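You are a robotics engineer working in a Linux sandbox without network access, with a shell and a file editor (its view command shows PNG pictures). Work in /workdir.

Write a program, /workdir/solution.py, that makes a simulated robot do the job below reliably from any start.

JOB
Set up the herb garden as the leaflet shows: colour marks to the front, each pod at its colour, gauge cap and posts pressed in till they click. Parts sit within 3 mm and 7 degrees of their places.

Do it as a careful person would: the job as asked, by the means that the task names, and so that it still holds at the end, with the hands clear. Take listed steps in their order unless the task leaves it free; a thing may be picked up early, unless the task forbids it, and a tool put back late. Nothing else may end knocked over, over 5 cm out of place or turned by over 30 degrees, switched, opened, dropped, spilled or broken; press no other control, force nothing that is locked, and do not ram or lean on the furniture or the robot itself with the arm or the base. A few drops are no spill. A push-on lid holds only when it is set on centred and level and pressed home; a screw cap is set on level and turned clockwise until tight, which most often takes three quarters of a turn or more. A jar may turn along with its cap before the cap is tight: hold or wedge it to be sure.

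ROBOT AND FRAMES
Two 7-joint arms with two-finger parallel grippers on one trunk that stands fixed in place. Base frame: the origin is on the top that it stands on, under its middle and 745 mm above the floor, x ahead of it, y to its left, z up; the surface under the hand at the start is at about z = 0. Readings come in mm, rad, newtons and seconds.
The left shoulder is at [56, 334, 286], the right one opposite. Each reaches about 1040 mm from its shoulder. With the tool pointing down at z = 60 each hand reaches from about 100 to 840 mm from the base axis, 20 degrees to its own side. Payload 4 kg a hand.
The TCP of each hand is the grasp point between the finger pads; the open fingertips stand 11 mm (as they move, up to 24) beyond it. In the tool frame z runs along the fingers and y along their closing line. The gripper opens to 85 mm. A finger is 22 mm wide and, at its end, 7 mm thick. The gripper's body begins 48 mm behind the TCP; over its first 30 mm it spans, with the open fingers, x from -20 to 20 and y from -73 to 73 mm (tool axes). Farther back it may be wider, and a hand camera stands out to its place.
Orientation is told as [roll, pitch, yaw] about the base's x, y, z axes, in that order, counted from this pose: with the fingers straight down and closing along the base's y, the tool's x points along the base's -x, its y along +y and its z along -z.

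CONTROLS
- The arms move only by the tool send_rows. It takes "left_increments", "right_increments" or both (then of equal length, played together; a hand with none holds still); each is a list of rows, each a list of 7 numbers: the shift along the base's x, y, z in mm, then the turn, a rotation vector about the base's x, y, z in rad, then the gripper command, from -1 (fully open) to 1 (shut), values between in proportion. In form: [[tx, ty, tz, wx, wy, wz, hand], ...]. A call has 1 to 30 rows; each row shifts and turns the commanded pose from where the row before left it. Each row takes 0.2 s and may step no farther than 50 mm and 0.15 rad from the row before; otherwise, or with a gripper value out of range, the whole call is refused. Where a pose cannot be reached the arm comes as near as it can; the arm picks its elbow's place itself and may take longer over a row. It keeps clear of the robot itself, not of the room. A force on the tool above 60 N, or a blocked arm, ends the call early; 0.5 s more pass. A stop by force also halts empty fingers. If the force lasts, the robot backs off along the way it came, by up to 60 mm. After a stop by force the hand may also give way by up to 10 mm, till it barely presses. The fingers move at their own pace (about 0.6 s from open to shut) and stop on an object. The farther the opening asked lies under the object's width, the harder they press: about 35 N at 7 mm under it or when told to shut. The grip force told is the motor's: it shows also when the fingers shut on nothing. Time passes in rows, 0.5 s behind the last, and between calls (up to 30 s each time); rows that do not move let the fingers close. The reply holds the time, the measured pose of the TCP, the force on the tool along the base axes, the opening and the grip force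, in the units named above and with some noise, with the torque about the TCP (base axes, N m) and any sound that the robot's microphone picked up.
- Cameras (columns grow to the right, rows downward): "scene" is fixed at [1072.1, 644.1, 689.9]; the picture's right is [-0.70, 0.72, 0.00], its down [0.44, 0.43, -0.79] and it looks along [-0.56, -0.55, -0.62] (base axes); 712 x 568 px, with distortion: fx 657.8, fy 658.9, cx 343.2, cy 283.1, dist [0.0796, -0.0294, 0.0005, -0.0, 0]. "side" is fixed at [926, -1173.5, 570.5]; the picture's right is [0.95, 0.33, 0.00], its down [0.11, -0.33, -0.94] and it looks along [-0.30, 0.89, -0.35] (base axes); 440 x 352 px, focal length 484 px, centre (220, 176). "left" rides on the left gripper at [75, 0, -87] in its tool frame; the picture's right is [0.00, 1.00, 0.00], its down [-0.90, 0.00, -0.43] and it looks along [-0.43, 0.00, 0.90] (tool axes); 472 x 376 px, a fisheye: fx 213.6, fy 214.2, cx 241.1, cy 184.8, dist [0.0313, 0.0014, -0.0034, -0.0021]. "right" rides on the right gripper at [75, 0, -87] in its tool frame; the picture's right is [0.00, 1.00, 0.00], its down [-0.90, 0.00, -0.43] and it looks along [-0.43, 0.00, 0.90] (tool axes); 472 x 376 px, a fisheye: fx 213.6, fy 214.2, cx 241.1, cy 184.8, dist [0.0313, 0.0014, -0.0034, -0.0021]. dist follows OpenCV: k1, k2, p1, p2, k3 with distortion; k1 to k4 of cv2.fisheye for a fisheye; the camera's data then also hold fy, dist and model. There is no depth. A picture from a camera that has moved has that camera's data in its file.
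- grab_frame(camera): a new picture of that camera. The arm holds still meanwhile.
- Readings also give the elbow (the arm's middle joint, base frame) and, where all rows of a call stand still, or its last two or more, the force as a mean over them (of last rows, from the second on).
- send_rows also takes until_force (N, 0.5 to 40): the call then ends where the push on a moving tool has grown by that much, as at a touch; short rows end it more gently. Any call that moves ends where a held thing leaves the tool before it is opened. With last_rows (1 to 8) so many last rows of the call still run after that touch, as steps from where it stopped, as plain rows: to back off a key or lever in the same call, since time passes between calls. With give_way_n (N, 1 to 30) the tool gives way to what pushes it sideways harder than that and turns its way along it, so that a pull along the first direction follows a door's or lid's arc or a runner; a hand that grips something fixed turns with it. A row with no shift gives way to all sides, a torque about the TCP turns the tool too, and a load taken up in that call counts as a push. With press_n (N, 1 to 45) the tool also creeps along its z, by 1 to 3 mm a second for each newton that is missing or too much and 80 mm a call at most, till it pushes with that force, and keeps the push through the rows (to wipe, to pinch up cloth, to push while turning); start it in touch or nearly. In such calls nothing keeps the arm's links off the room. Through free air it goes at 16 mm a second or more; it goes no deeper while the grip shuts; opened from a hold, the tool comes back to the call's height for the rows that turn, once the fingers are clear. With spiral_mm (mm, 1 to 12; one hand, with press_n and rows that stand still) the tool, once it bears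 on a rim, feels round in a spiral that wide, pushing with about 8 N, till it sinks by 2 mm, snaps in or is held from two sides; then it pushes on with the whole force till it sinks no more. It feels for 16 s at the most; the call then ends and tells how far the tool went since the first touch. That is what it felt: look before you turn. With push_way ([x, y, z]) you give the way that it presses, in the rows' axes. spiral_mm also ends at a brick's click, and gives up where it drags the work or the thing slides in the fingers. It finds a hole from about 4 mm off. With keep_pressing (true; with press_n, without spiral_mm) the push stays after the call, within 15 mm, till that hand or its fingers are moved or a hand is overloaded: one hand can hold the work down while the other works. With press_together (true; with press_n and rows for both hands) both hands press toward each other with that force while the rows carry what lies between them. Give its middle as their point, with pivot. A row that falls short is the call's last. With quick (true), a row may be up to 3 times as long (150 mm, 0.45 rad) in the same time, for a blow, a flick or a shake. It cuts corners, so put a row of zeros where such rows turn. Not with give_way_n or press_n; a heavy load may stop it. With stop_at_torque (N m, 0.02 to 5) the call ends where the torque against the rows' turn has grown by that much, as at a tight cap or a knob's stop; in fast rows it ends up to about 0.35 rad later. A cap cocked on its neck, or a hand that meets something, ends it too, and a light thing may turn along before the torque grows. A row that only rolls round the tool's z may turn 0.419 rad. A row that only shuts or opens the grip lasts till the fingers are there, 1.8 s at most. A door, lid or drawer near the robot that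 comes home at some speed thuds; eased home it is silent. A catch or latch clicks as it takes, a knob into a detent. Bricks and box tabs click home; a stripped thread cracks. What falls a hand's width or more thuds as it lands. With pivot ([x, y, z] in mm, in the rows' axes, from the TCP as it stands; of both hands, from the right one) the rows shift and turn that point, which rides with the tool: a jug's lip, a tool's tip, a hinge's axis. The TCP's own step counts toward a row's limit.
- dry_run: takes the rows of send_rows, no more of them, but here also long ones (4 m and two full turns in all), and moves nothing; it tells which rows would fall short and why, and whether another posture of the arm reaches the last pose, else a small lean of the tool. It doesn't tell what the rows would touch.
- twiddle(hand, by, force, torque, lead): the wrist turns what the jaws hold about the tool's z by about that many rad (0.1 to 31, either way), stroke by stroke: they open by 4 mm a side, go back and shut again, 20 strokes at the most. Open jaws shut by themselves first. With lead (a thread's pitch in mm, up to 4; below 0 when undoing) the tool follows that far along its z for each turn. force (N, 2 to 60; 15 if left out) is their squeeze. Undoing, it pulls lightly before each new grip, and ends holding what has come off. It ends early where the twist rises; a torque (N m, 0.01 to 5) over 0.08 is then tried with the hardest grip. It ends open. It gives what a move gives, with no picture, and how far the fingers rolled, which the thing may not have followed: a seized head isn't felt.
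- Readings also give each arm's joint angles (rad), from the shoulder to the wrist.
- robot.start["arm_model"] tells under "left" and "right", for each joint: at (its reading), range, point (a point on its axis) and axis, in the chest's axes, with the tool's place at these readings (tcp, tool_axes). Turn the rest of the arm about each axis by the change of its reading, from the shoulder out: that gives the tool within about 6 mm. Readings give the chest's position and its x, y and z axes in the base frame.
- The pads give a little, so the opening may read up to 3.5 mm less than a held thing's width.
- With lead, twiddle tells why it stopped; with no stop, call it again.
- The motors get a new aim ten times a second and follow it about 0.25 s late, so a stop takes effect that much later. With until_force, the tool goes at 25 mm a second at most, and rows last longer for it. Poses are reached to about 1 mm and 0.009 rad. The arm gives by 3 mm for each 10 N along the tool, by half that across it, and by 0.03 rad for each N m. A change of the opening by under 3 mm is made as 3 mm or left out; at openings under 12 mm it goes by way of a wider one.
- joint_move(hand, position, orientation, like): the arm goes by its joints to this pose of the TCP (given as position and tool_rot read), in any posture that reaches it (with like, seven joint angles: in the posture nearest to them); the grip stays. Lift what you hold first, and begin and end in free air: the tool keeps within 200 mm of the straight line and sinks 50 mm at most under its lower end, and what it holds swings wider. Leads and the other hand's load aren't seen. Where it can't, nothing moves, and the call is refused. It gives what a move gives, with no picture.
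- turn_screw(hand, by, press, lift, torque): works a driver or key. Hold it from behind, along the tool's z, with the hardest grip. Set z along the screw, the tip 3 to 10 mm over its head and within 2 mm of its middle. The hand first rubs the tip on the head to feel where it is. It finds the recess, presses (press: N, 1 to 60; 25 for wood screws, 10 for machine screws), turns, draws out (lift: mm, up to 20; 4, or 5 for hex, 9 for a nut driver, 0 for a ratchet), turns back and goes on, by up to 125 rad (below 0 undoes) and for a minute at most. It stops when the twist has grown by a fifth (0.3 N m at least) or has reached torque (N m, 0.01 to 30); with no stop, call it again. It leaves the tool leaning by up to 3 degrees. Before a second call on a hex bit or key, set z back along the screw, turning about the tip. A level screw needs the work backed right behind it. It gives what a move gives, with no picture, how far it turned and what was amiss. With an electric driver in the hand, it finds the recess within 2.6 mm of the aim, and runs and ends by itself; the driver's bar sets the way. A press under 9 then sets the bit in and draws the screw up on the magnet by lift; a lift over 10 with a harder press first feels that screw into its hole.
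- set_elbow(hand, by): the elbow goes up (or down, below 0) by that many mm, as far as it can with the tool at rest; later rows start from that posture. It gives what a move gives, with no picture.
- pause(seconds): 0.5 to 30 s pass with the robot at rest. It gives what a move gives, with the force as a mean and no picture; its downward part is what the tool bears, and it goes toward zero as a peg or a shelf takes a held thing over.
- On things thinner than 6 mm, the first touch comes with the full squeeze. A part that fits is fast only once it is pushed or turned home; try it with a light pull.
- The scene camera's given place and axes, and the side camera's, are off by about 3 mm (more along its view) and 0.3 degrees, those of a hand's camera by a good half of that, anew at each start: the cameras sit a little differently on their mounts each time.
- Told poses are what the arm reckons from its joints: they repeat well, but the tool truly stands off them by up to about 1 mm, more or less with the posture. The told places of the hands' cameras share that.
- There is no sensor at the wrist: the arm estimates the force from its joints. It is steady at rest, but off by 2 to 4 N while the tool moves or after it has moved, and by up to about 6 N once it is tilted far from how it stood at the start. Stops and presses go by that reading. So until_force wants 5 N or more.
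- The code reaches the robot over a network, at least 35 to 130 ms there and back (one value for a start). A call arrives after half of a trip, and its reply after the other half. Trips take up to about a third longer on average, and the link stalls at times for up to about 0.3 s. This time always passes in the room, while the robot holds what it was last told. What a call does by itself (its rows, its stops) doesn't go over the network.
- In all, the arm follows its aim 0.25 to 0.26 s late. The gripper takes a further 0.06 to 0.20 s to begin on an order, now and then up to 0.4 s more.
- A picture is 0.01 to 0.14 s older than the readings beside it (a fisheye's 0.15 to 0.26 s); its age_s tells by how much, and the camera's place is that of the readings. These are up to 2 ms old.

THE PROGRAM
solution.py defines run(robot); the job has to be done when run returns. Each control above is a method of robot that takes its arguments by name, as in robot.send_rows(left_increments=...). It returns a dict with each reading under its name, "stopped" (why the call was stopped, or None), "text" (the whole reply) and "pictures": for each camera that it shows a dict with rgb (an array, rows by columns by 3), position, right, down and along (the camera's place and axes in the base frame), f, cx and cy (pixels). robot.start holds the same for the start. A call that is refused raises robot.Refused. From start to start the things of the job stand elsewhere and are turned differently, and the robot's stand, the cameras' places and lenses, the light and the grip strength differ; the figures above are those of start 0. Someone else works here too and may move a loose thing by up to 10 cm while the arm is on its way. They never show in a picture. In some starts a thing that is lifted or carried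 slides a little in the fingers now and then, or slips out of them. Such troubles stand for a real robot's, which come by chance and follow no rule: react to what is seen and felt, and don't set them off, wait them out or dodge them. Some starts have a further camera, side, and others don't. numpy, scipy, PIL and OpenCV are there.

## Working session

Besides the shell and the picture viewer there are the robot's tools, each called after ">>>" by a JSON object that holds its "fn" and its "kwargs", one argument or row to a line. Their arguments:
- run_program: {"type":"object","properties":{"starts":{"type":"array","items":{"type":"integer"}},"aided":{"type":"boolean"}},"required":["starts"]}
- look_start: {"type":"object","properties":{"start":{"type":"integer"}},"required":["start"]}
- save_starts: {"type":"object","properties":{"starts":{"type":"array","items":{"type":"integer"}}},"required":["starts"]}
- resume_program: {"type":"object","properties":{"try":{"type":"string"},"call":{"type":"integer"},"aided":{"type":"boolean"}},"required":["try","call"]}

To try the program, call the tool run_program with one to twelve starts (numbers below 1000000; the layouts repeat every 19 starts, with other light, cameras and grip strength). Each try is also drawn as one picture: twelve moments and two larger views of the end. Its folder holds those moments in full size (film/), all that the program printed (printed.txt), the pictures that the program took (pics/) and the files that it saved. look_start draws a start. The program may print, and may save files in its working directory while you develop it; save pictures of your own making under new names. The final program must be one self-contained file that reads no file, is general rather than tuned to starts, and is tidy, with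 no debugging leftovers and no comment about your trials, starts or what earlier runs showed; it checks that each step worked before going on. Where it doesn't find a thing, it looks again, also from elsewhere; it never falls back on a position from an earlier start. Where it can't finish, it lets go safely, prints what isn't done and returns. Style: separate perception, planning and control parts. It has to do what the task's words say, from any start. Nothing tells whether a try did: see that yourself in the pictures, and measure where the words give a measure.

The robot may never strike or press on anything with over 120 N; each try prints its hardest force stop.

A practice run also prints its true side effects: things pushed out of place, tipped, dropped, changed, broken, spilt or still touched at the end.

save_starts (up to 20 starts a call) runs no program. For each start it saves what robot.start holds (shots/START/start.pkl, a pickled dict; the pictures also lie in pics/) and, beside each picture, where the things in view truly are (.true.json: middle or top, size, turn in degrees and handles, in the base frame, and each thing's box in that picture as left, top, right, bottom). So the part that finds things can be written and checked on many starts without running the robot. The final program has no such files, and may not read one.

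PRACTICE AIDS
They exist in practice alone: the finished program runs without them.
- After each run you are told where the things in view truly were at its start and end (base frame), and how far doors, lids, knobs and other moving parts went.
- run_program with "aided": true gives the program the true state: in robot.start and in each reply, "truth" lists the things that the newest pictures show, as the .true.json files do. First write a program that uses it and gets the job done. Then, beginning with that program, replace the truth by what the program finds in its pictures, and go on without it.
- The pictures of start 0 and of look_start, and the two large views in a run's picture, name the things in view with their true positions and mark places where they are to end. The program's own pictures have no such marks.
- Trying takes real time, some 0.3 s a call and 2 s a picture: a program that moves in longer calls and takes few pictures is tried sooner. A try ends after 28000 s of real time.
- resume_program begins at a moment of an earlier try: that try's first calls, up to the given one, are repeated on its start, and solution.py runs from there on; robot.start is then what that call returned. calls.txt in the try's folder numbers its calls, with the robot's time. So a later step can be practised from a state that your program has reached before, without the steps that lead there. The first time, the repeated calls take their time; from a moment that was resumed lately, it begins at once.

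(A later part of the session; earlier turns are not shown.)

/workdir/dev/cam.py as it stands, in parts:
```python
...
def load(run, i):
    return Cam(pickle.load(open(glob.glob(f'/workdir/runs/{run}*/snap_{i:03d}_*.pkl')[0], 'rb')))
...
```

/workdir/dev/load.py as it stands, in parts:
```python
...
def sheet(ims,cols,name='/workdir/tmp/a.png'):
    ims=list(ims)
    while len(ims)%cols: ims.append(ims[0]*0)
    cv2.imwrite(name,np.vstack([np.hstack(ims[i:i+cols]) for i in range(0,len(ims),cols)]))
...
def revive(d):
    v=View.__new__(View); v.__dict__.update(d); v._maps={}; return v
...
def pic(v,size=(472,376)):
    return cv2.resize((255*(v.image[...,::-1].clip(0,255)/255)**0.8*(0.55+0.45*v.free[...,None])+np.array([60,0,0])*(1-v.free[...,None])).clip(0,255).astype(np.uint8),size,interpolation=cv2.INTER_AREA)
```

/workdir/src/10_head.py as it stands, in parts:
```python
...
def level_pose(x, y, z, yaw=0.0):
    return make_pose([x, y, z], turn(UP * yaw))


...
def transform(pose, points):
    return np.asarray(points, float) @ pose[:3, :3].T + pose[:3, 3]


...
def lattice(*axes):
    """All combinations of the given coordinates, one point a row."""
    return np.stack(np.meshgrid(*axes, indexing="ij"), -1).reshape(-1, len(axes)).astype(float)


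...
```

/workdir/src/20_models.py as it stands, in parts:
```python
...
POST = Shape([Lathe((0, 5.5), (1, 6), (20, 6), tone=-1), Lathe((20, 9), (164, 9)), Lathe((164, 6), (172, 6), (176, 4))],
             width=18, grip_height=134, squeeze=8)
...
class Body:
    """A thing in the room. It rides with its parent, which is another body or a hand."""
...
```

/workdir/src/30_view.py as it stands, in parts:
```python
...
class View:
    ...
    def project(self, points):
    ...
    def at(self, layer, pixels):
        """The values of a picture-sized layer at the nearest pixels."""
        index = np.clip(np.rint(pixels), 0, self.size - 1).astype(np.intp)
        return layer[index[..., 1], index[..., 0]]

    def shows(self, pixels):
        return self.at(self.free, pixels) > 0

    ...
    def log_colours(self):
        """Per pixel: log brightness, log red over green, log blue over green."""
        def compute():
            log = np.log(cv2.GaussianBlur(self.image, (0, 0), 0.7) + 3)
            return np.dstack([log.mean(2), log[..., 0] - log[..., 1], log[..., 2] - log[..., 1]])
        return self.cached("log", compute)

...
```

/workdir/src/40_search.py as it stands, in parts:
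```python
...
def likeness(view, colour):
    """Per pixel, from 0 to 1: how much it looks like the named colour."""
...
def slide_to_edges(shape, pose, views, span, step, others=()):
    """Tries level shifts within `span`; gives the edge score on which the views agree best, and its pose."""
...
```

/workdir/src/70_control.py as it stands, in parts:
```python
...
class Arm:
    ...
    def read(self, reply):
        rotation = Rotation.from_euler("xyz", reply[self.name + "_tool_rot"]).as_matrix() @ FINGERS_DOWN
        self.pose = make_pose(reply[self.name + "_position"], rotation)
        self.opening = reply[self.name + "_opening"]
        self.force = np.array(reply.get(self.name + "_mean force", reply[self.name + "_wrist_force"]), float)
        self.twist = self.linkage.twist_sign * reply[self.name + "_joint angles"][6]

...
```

```bash
cd /workdir; cut -c1-900 runs/007_start0/log.txt | head -90
```

```text
   #2 t7.2 r n8 d[  92.5   36.9 -143.2] w[  -2.    1. -839.]  -> [549.1, -27.9, 220.6] F[ 0.  -0.1  0.5] o85.2/0.1  
  pic 1 right #3
   #4 t10.9 r n15 d[-32.9   3.3   0. ] w[    0.     0. -1700.]  -> [516.1, -24.7, 221.3] F[ 1.  -0.1  0.3] o85.2/0.0  
  pic 2 right #5
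   #6 t14.7 r n15 d[ 7.5 32.2  0. ] w[    0.     0. -1700.]  -> [523.5, 7.8, 220.8] F[-0.1 -0.1  0.3] o85.2/0.0  
  pic 3 right #7
 calib (array([0.53, 0.95, 1.58]), array([2.4, 2.9, 1.3])) tank [534.2 -10.1  -0.9] yaw 15.18 tilt [-1.  0.]
  pic 4 scene #8
  pic 5 side #9
   #10 t24.5 r n13 d[ -88.4 -417.6  144.8] w[ -0.   0. 900.]  -> [435.2, -410.1, 366.5] F[ 0.4  0.9 -0.5] o85.2/0.0  
   #12 t27.3 l n10 d[  98.3 -296.6 -143.9] w[ -1.   2. 818.]  -> [549.4, 5.7, 221.7] F[ 0.4  0.3 -1.5] o85.2/0.1  
  pic 6 left #13
   #14 t31.1 l n15 d[-33.4  -3.1   0. ] w[  -0.    0. 1700.]  -> [515.4, 3.4, 222.2] F[ 1.2 -1.1 -1.7] o85.2/0.1  
  pic 7 left #15
   #16 t34.8 l n15 d[  7.4 -32.7   0. ] w[  -0.    0. 1700.]  -> [523.6, -29.0, 221.7] F[ 0.6  0.2 -1.2] o85.2/0.1  
  pic 8 left #17
 calib (array([-0.07,  1.95,  3.17]), array([1.7, 1.3, 0.6])) tank [531.8  -9.7  -0.8] yaw 15.16 tilt [-1.  0.]
   #19 t38.7 l n15 d[ 21.9 308.9  60.9] w[    0.    -0. -1699.]  -> [545.3, 280.6, 282.9] F[ 0.6 -2.1 -1.4] o85.2/0.0  
  pic 9 left #20
   #22 t41.9 l n12 d[ -2.2 125.5   0. ] w[  -0.    0. 1279.]  -> [543.1, 406.5, 282.7] F[ 0.5 -1.7 -1. ] o85.2/0.0  
  pic 10 left #23
  pic 11 scene #24
 search {'deck': [(0.0, [551.9, 395.5, 16.5]), (0.0, [487.5, 392.1, 13.6]), (0.0, [610.7, 399.1, 12.0]), (0.0, [552.1, 443.7, 5.6]), (0.0, [536.0, 396.4, 2.8])], 'lamp': [(0.0, [552.0, 422.4, 16.5]), (0.0, [436.7, 417.0, 14.5]), (0.0, [537.4, 423.2, 13.5]), (0.0, [521.3, 422.3, 13.2]), (0.0, [440.0, 417.6, 13.4])], 'green pod': [(0.44, [520.0, 344.5, 1.8])], 'purple pod': [(0.5, [647.7, 351.8, 1.6])], 'yellow pod': [(0.52, [455.5, 341.8, 3.5])], 'red pod': [(0.51, [583.4, 347.7, 1.2])], 'basket': [(0.47, [459.6, 266.6, 3.1]), (0.46, [523.5, 269.5, 1.8]), (0.43, [652.2, 277.4, 2.7]), (0.46, [587.8, 273.2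, 1.8])], 'dome': [(0.52, [642.9, 428.2, 4.4]), (0.45, [579.5, 424.5, 4.5]), (0.43, [515.7, 420.9, 4.5]), (0.4, [451.7, 416.0, 4.2]), (0.0, [301.2, 226.0, 4.6])], 'cap': [], 'float': [(0.26, [391.6, 337.2, 3.2])], 'post': [(0.27, [387.6, 411.9, 2.5]), (0.0, [367.0, 597.7, 4.5]), (0.0, [329
   #25 t49.5 r n6 d[ 63.6 -16.  -83.9] w[   0.    0. -519.]  -> [499.5, -426.2, 281.8] F[ 1.  -0.9 -0.7] o85.2/0.1  
  pic 12 right #26
   #28 t52.8 r n12 d[  8.7 125.3   0. ] w[  -0.   -0. 1308.]  -> [508.0, -300.9, 282.4] F[ 0.6 -1.1  0.2] o85.2/0.0  
  pic 13 right #29
  pic 14 scene #30
 search {'deck': [(0.84, [510.8, -363.6, 11.1]), (0.28, [505.3, -289.1, 13.9]), (0.29, [453.8, -368.0, 10.9]), (0.12, [568.0, -283.6, 12.7]), (0.27, [567.6, -359.3, 11.2]), (0.84, [510.8, -363.6, 11.1]), (0.13, [500.3, -287.4, -3.3]), (0.09, [564.6, -282.8, -3.6]), (0.0, [485.2, -226.7, 2.5]), (0.0, [534.3, -222.3, -0.2])], 'lamp': [(0.71, [529.8, -246.7, 17.1]), (0.71, [529.9, -246.7, 17.1])], 'cap': [(0.54, [674.2, -351.1, 2.7])], 'post': [(0.12, [693.7, -618.5, 4.2]), (0.0, [242.4, -175.6, 4.1]), (0.0, [716.2, -545.2, 4.8])]} 
tank [531.8  -9.7  -0.8] yaw -164.84 tilt [-1.  0.] stripes [np.float32(0.010492802), np.float32(0.15880498)] missing [] ['green pod', 'purple pod', 'yellow pod', 'red pod']
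   green pod [520.  344.5   1.8] yaw 0.00 tilt [ 0. -2.]
   purple pod [647.7 351.8   1.6] yaw 0.00 tilt [ 2. -2.]
   yellow pod [455.5 341.8   3.5] yaw -0.00 tilt [-0. -0.]
   red pod [583.4 347.7   1.2] yaw 0.00 tilt [ 1. -0.]
   basket [459.6 266.6   3.1] yaw 0.00 tilt [-1.  1.]
   basket [587.8 273.2   1.8] yaw 0.00 tilt [ 0. -1.]
   basket [523.5 269.5   1.8] yaw -0.00 tilt [-1. -2.]
   basket [652.2 277.4   2.7] yaw 0.00 tilt [-1.  2.]
   dome [642.9 428.2   4.4] yaw 0.00 tilt [-1.  1.]
   dome [579.5 424.5   4.5] yaw -0.00 tilt [0. 1.]
   dome [515.7 420.9   4.5] yaw -0.00 tilt [-0. -0.]
   dome [451.7 416.    4.2] yaw -0.00 tilt [0. 0.]
   float [391.6 337.2   3.2] yaw 0.00 tilt [-2.  5.]
   post [387.6 411.9   2.5] yaw -0.00 tilt [-5. -2.]
   deck [ 510.8 -363.6   11.1] yaw -175.66 tilt [-3.  1.]
   lamp [ 529.9 -246.7   17.1] yaw 4.28 tilt [-1. -4.]
   cap [ 674.2 -351.1    2.7] yaw -0.00 tilt [1. 1.]
   post [ 693.7 -618.5    4.2] yaw 0.00 tilt [ 1. -3.]
 truth: tank [532.0, -9.0, 35.0] -165.0
 saved state 0 at call 30
== Seat(name='deck', x=0, z=62.0, entry=8, push=10.0, clicks=False) t52.8 cpu 23
 choose deck [ 511. -364.   11.] right pitch 0.0 cost 2.7
   #32 t60.7 r n8 d[  -8.  -128.7 -167.2] w[ -2.  -2. 795.]  -> [499.9, -429.8, 114.0] F[ 0.9 -1.2 -0.3] o85.2/0.1  
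  pic 15 right #33
  refine True deck [ 510.6 -364.1   11.5] yaw -175.72 tilt [-1.  3.]
   #34 t62.3 r n4 d[ 11.6  65.8 -33.6] w[-1.  2. -1.]  -> [511.7, -363.7, 80.7] F[1.1 0.2 0.3] o85.2/0.0  
  pic 16 right #35
  refine True deck [ 510.6 -364.2   11.7] yaw -175.72 tilt [-2. -0.]
   #36 t63.9 r n3 d[ -0.   -0.2 -11.8] w[ 3. -1. -0.]  -> [511.2, -364.3, 69.2] F[0.7 0.2 0.2] o40.4/0.1  
   #37 t65.5 r n5 d[  0.   0. -24.] w[0. 0. 0.] {'until_force': 8.0} -> [511.3, -364.0, 44.9] F[ 0.  -0.1  1.4] o40.4/0.1  
   #38 t66.4 r n2 d[-0.6 -0.1  0.4] w[ 0. -0. -0.]  -> [511.7, -364.0, 45.4] F[ 0.  -0.1  1.5] o40.4/0.1  
   #39 t67.5 r n2 d[-0.8 -0.1  0.1] w[0. 0. 0.]  -> [510.8, -364.3, 45.5] F[ 0.5 -0.7  0. ] o40.4/0.0  
   #40 t69.2 r n1 d[0. 0. 0.] w[0. 0. 0.]  -> [510.9, -364.3, 45.5] F[ 0.3 -0.5  0.3] o25.2/34.9  
   #41 t70.3 r n3 d[ 0.  0. 25.] w[0. 0. 0.]  -> [510.0, -364.5, 71.3] F[ 0.3  0.2 -0.2] o25.2/34.6  
   #43 t73.9 r n14 d[ 22.6 354.7  40. ] w[ -1.   1. 194.]  -> [533.5, -10.1, 110.6] F[ 0.  -1.1 -0.4] o25.2/35.0  
  pic 17 right #44
  held 0.85/511 moved [-0.  -0.4  0.2] [ 1.  1. -2.]
  garden 0.77/507 [533.9 -10.5  -0.7] yaw -164.84 tilt [-2.  1.]
   #45 t75.3 r n3 d[-0.2 -0.5 -4.2] w[-2. -2. -2.]  -> [532.7, -10.7, 106.5] F[ 0.7  0.3 -1.3] o25.2/34.4  
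   #46 t76.3 r n2 d[ 1.   0.2 -0.1] w[ 0.  0. -6.]  -> [533.9, -9.7, 105.9] F[ 0.  -0.5  0.5] o25.2/33.7  
   #47 t77.3 r n2 d[ 0.1 -0.5  0.3] w[-0. -0.  3.]  -> [534.2, -10.9, 106.9] F[ 0.3  0.1 -0.6] o25.2/34.3  
   #48 t78.3 r n2 d[-0.1  0.4 -0.4] w[0. 0. 5.]  -> [534.2, -10.8, 106.5] F[ 0.2 -0.4 -0.2] o25.2/34.3  
   #49 t79.3 r n2 d[-0.1  0.2 -0.1] w[ 0. -0. -4.]  -> [534.2, -10.8, 106.5] F[ 0.3 -0.4 -0.2] o25.2/34.2  
   #50 t80.3 r n2 d[-0.1  0.3 -0.1] w[-0. -0. -6.]  -> [533.7, -9.8, 106.1] F[ 0.4  0.  -1. ] o25.2/34.4  
    part in tank frame [ 0.2 -0.7 72.7] yaw -0.31 tilt [3. 1.] 1.460382981386088
   #51 t81.7 r n3 d[  0.   0. -14.] w[0. 0. 0.] {'until_force': 8.0} -> [534.0, -10.4, 99.1] F[-0.8 -1.3  0.6] o25.2/34.5 TOUCH 
    part in tank frame [ 0.3 -0.3 65.7] yaw -0.31 tilt [-5.  8.] True
   #52 t91.8 r n3 d[0. 0. 0.] w[0. 0. 0.] {'press_n': 10.0, 'spiral_mm': 4} -> [533.8, -11.3, 93.9] F[ 0.4 -0.4  6.6] o25.2/34.3 STOP stopped in row 3 (right hand): it sank and bears again, or is held from two sides; the commanded pose is now the measured one {'the right tool went since the first touch': [-0.3, -1.0, -5.4]}
    part in tank frame [ 0.9  1.2 60.5] yaw 0.66 tilt [-10. -11.] 
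  pic 18 right #53
   #54 t93.3 r n1 d[0. 0. 0.] w[0. 0. 0.]  -> [533.8, -11.3, 93.8] F[ 0.2 -0.5  0.3] o35.6/0.1  
   #55 t94.5 r n3 d[ 0.  0. 36.] w[0. 0. 0.]  -> [533.3, -11.1, 130.1] F[ 1.1  0.5 -0.2] o35.6/0.1  
   #56 t96.0 r n2 d[ 0.  0. 15.] w[0. 0. 0.]  -> [533.4, -11.0, 144.4] F[ 1.1  0.1 -0.8] o85.2/0.1  
  pic 19 right #57
 truth: tank [532.0, -9.0, 35.0] -165.0; planting deck [-0.7  1.2] z[62.0, 86.0] tilt0
 saved state 1 at call 57
== Seat(name='float', x=0, z=4.0, entry=82, push=10.0, clicks=False) t96.0 cpu 24
 choose float [392. 337.   3.] left pitch 0.2 cost 3.0
   #59 t101.4 l n22 d[-151.4   13.9 -100.7] w[   68.   136. -2227.]  -> [391.4, 420.6, 182.0] F[ 1.2 -2.  -0.7] o85.2/0.0  
  pic 20 left #60
```

```bash
cd /workdir; tail -n +91 runs/007_start0/log.txt | cut -c1-330 | grep -v "^  File\|^    [~^a-z]" | head -90
```

```text
  refine True float [390.6 337.2   2.4] yaw 0.00 tilt [-4. 12.]
   #61 t103.2 l n5 d[ -1.6 -83.8 -37.8] w[-7. -2.  0.]  -> [389.7, 336.6, 144.5] F[ 0.6  0.2 -1.6] o85.2/0.0  
  pic 21 left #62
  refine True float [390.1 336.9   3.5] yaw 0.00 tilt [-0. 15.]
   #63 t105.0 l n3 d[ -0.   -1.6 -10.9] w[12.  4.  0.]  -> [390.2, 335.1, 134.0] F[ 1.   0.4 -2.1] o32.0/0.1  
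   #64 t106.7 l n5 d[  0.   0. -21.] w[0. 0. 0.] {'until_force': 8.0} -> [390.3, 335.3, 112.3] F[ 0.8 -0.6 -0.4] o32.0/0.0  
   #65 t107.7 l n2 d[-0.2 -2.1  0.1] w[-0.  0.  0.]  -> [390.3, 333.3, 112.6] F[ 1.3  0.3 -0.7] o32.0/0.2  
   #66 t108.7 l n1 d[0. 0. 0.] w[0. 0. 0.]  -> [390.3, 333.3, 112.5] F[ 1.2  0.4 -0.6] o18.0/16.7  
   #67 t109.8 l n3 d[ 0.  0. 25.] w[0. 0. 0.]  -> [389.9, 332.8, 138.1] F[ 1.1 -1.1 -1.8] o18.0/20.6  
   #68 t113.9 r n17 d[-121.5 -471.6  221.1] w[    3.   -12. -1987.]  -> [411.7, -482.1, 365.3] F[ 1.4 -0.2  1.1] o85.2/0.1  
   #70 t117.6 l n15 d[ 141.3 -346.    64.8] w[  14.   -5. -523.]  -> [530.9, -12.5, 201.9] F[-0.7  0.8 -0.7] o18.0/20.1  
  pic 22 left #71
  held 0.92/76 moved [-1.8  0.1  1.5] [  0. -16.  -0.]
  garden 0.89/767 [531.8  -9.9  -0.4] yaw -164.79 tilt [0. 1.]
   #72 t119.0 l n3 d[-1.6 -2.3 -3.1] w[-13.  10.   1.]  -> [529.2, -14.6, 198.9] F[ 0.3  0.4 -0.6] o18.0/20.3  
   #73 t123.3 l n18 d[  0.   0. -88.] w[0. 0. 0.] {'until_force': 8.0} -> [529.8, -15.3, 114.8] F[-0.7  0.8  5.9] o18.0/20.8  
  pic 23 left #74
   #75 t125.0 l n1 d[0. 0. 0.] w[0. 0. 0.]  -> [529.6, -15.0, 114.6] F[-0.2 -0.2 -0.8] o26.8/0.0  
   #76 t126.2 l n3 d[ 0.  0. 33.] w[0. 0. 0.]  -> [529.6, -15.1, 143.9] F[ 0.7 -1.4 -1.8] o26.8/0.0  
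   #77 t127.7 l n2 d[ 0.  0. 15.] w[0. 0. 0.]  -> [529.7, -14.6, 159.0] F[-0.1 -0.3 -2.5] o85.2/0.0  
  pic 24 left #78
 truth: tank [532.0, -9.0, 35.0] -165.0; planting deck [-0.7  1.2] z[62.0, 86.0] tilt0; level float [-0.7  1.2] z[6.0, 100.0] tilt0
 saved state 2 at call 78
== Seat(name='cap', x=0, z=70, entry=28, push=45, clicks=True) t127.7 cpu 25
 choose cap [ 674. -351.    3.] right pitch 0.0 cost 1.1
   #80 t130.9 r n11 d[ 214.6   83.9 -248. ] w[  -0.    1. 1185.]  -> [626.5, -398.5, 116.7] F[ 1.3 -0.4  0. ] o85.2/0.0  
  pic 25 right #81
  refine True cap [ 674.  -352.     2.4] yaw 0.00 tilt [0. 0.]
   #82 t132.5 r n4 d[ 47.2  46.9 -24.3] w[ 0. -0. -0.]  -> [673.4, -351.2, 92.5] F[-0.5 -1.  -0.9] o85.2/0.2  
  pic 26 right #83
  refine True cap [ 673.9 -352.1    2.5] yaw -0.00 tilt [2. 1.]
   #84 t133.9 r n3 d[ -0.1  -0.  -11.9] w[ 0. -0. -0.]  -> [673.1, -351.1, 80.5] F[ 0.8 -0.2 -0.1] o46.4/0.0  
   #85 t135.8 r n7 d[  0.   0. -34.] w[0. 0. 0.] {'until_force': 8.0} -> [673.7, -351.7, 46.2] F[ 0.9 -0.3  0.2] o46.4/0.1  
   #86 t137.9 r n1 d[0. 0. 0.] w[0. 0. 0.]  -> [673.6, -351.7, 46.0] F[ 0.9 -0.3  0.3] o31.6/33.9  
   #87 t139.2 r n3 d[ 0.  0. 25.] w[0. 0. 0.]  -> [673.0, -351.1, 72.1] F[ 0.8 -1.3  0.2] o31.6/33.9  
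   #88 t143.7 l n19 d[-100.6  424.   207.2] w[-128.  -93. 2292.]  -> [428.9, 409.1, 366.2] F[ 0.  -1.6 -1.4] o85.2/0.0  
   #90 t147.4 r n15 d[-142.   342.1   76.4] w[  1.   2. 528.]  -> [530.9, -9.1, 148.0] F[1.  0.3 1.3] o31.6/34.4  
  pic 27 right #91
  held 0.78/60 moved [-0.7 -0.3  1.8] [ 0. 17. -0.]
  garden 0.81/836 [534.  -11.1  -0.6] yaw -164.88 tilt [ 1. -1.]
   #92 t148.8 r n3 d[ 2.9 -0.  -3.4] w[-14.   5.  -2.]  -> [533.9, -9.7, 144.7] F[-0.3  0.2  0.3] o31.6/34.5  
   #93 t149.8 r n2 d[ 0.7 -0.4  0.8] w[ 0. -0. -0.]  -> [535.0, -10.1, 145.3] F[ 0.  -0.3  0.2] o31.6/33.7  
   #94 t151.8 r n7 d[  0.   0. -34.] w[0. 0. 0.] {'until_force': 8.0} -> [534.7, -10.0, 113.7] F[-1.5 -1.   4.8] o31.6/33.9  
   #95 t163.7 r n3 d[0. 0. 0.] w[0. 0. 0.] {'press_n': 45, 'spiral_mm': 4} -> [532.6, -9.8, 93.5] F[-1.1 -1.8 14.3] o31.2/32.2 STOP stopped in row 3 (right hand): it sank and bears again, or is held from two sides; the commanded pose is now the measured one {'the right tool went since the first touch': [-2.2, 0.1, -20.1]}
  pic 28 right #96
   #97 t164.8 r n1 d[0. 0. 0.] w[0. 0. 0.]  -> [532.7, -9.5, 93.3] F[-0.5  0.7  0.4] o41.2/0.1  {'heard': 'snap'}
   #98 t166.2 r n4 d[ 0.  0. 46.] w[0. 0. 0.]  -> [532.6, -9.6, 139.3] F[ 0.1 -1.1 -0.9] o41.6/0.1  
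   #99 t167.7 r n2 d[ 0.  0. 15.] w[0. 0. 0.]  -> [532.4, -9.5, 153.6] F[ 0.8 -0.7 -0.3] o85.2/0.1  
  pic 29 right #100
 truth: tank [531.0, -10.0, 35.0] -165.0; planting deck [ 0. -0.] z[62.0, 86.0] tilt0; level float [0.3 1. ] z[6.0, 100.0] tilt0
 saved state 3 at call 100
== Seat(name='basket', x=-104.0, z=38, entry=32, push=10.0, clicks=False) t167.7 cpu 25
 choose basket [460. 267.   3.] left pitch 0.0 cost 4.7
   #102 t170.7 l n9 d[ -36.6 -142.6 -236.9] w[  -0.   -1. -200.]  -> [396.5, 274.0, 151.3] F[ 2.  -0.3 -1.4] o85.2/0.1 STOP stopped in row 9 (left hand): the force on the tool passed its limit at 78 N (the readings are from after the stop); the commanded pose is now the measured one {'stops so far': '1, the hardest at 78 N'}
Traceback (most recent call last):
<run_path>.Setback: the left arm was stopped on its way

end t170.7 cpu 26
```

View /workdir/runs/007_start0/film.png

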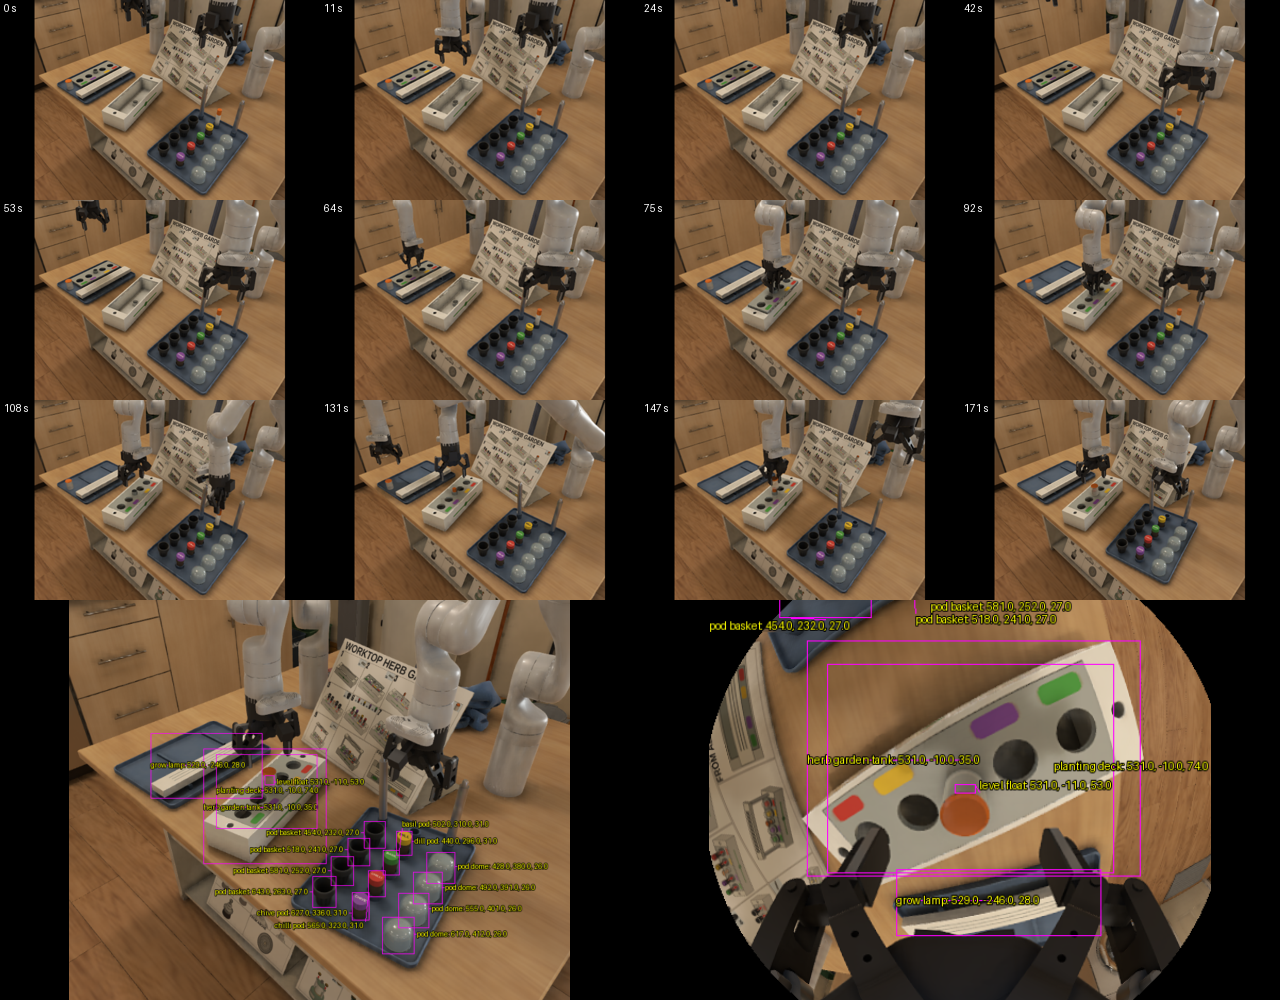

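```bash
cd /workdir; cat >> dev/load.py <<'E'
def V(run,i):
    o=pickle.load(open(glob.glob(f'/workdir/runs/{run}/v{i:03d}.pkl')[0],'rb')); v=revive(o['view']); v.image=v.image.astype(np.float32)
    v.bodies=[Body(n,globals()[s],p) for n,s,p,h in o['bodies']]; v.held=next((b for b,x in zip(v.bodies,o['bodies']) if x[3]),None); v.truth=o['truth']; v.tools=o['tools']; v.name=o['name']
    return v
E
grep "search" runs/007_start0/log.txt | head -1 | sed "s/.*'post'/post/"
python - <<'E'
exec(open('dev/load.py').read())
vs=[V('007_start0',i) for i in(9,10,11)]
ims=[pic(v,(630,502)) for v in vs]+[cv2.resize(cv2.cvtColor((255*likeness(v,'grey')).astype(np.uint8),8),(630,502)) for v in vs]
sheet(ims,3)
for x,y in((395.5,262.5),(387,412)):
    p=level_pose(x,y,3)
    for v in vs:
        px=v.project(transform(p,lattice((0,),(0,),(45,75,105,135,160)))); print((v.at(v.log_colours(),px)-v.wood).round(2).tolist(), v.shows(px), round(slide_to_edges(POST,p,[v],3,1)[0],2))
E
```

```text
post: [(0.27, [387.6, 411.9, 2.5]), (0.0, [367.0, 597.7, 4.5]), (0.0, [329.5, 604.9, 3.4]), (0.0, [304.0, 537.2, 4.2]), (0.0, [338.4, 271.8, 3.9]), (0.0, [297.8, 248.7, 4.6]), (0.0, [508.6, 435.7, 3.3]), (0.0, [285.2, 608.4, 3.4])]} 
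[[-0.6399999856948853, -0.3100000023841858, 0.4699999988079071], [-0.6200000047683716, -0.1899999976158142, 0.36000001430511475], [-0.5099999904632568, -0.14000000059604645, 0.23000000417232513], [-0.949999988079071, -0.10000000149011612, 0.25], [-1.2000000476837158, -0.09000000357627869, 0.1899999976158142]] [ True  True  True False False] 0.31
[[-0.5899999737739563, -0.3100000023841858, 0.47999998927116394], [-0.5400000214576721, -0.2199999988079071, 0.3799999952316284], [-0.5, -0.10999999940395355, 0.23999999463558197], [-0.38999998569488525, -0.05999999865889549, 0.1899999976158142], [-0.20999999344348907, -0.12999999523162842, 0.23000000417232513]] [ True  True  True False False] 0.39
[[-0.4399999976158142, -0.33000001311302185, 0.5099999904632568], [-0.3700000047683716, -0.20000000298023224, 0.3700000047683716], [-0.30000001192092896, -0.18000000715255737, 0.3100000023841858], [-1.2400000095367432, -0.1899999976158142, 0.28999999165534973], [-1.100000023841858, -0.1599999964237213, 0.30000001192092896]] [ True  True False False False] 0.27
[[-0.5400000214576721, -0.25, 0.41999998688697815], [-0.5799999833106995, -0.20999999344348907, 0.3799999952316284], [-0.5400000214576721, -0.1599999964237213, 0.3400000035762787], [-0.5199999809265137, -0.17000000178813934, 0.30000001192092896], [-0.20999999344348907, -0.20999999344348907, 0.3199999928474426]] [ True  True  True False False] 0.35
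[[-0.5899999737739563, -0.3799999952316284, 0.5199999809265137], [-0.47999998927116394, -0.25, 0.4099999964237213], [-0.4399999976158142, -0.2199999988079071, 0.3400000035762787], [-0.7799999713897705, -0.14000000059604645, 0.23999999463558197], [-1.149999976158142, -0.10000000149011612, 0.18000000715255737]] [ True  True  True False False] 0.33
[[-0.38999998569488525, -0.2800000011920929, 0.4399999976158142], [-0.18000000715255737, -0.15000000596046448, 0.30000001192092896], [-0.1899999976158142, -0.15000000596046448, 0.28999999165534973], [-0.1899999976158142, -0.14000000059604645, 0.25999999046325684], [-0.07999999821186066, -0.1599999964237213, 0.27000001072883606]] [ True  True  True  True  True] 0.42
```

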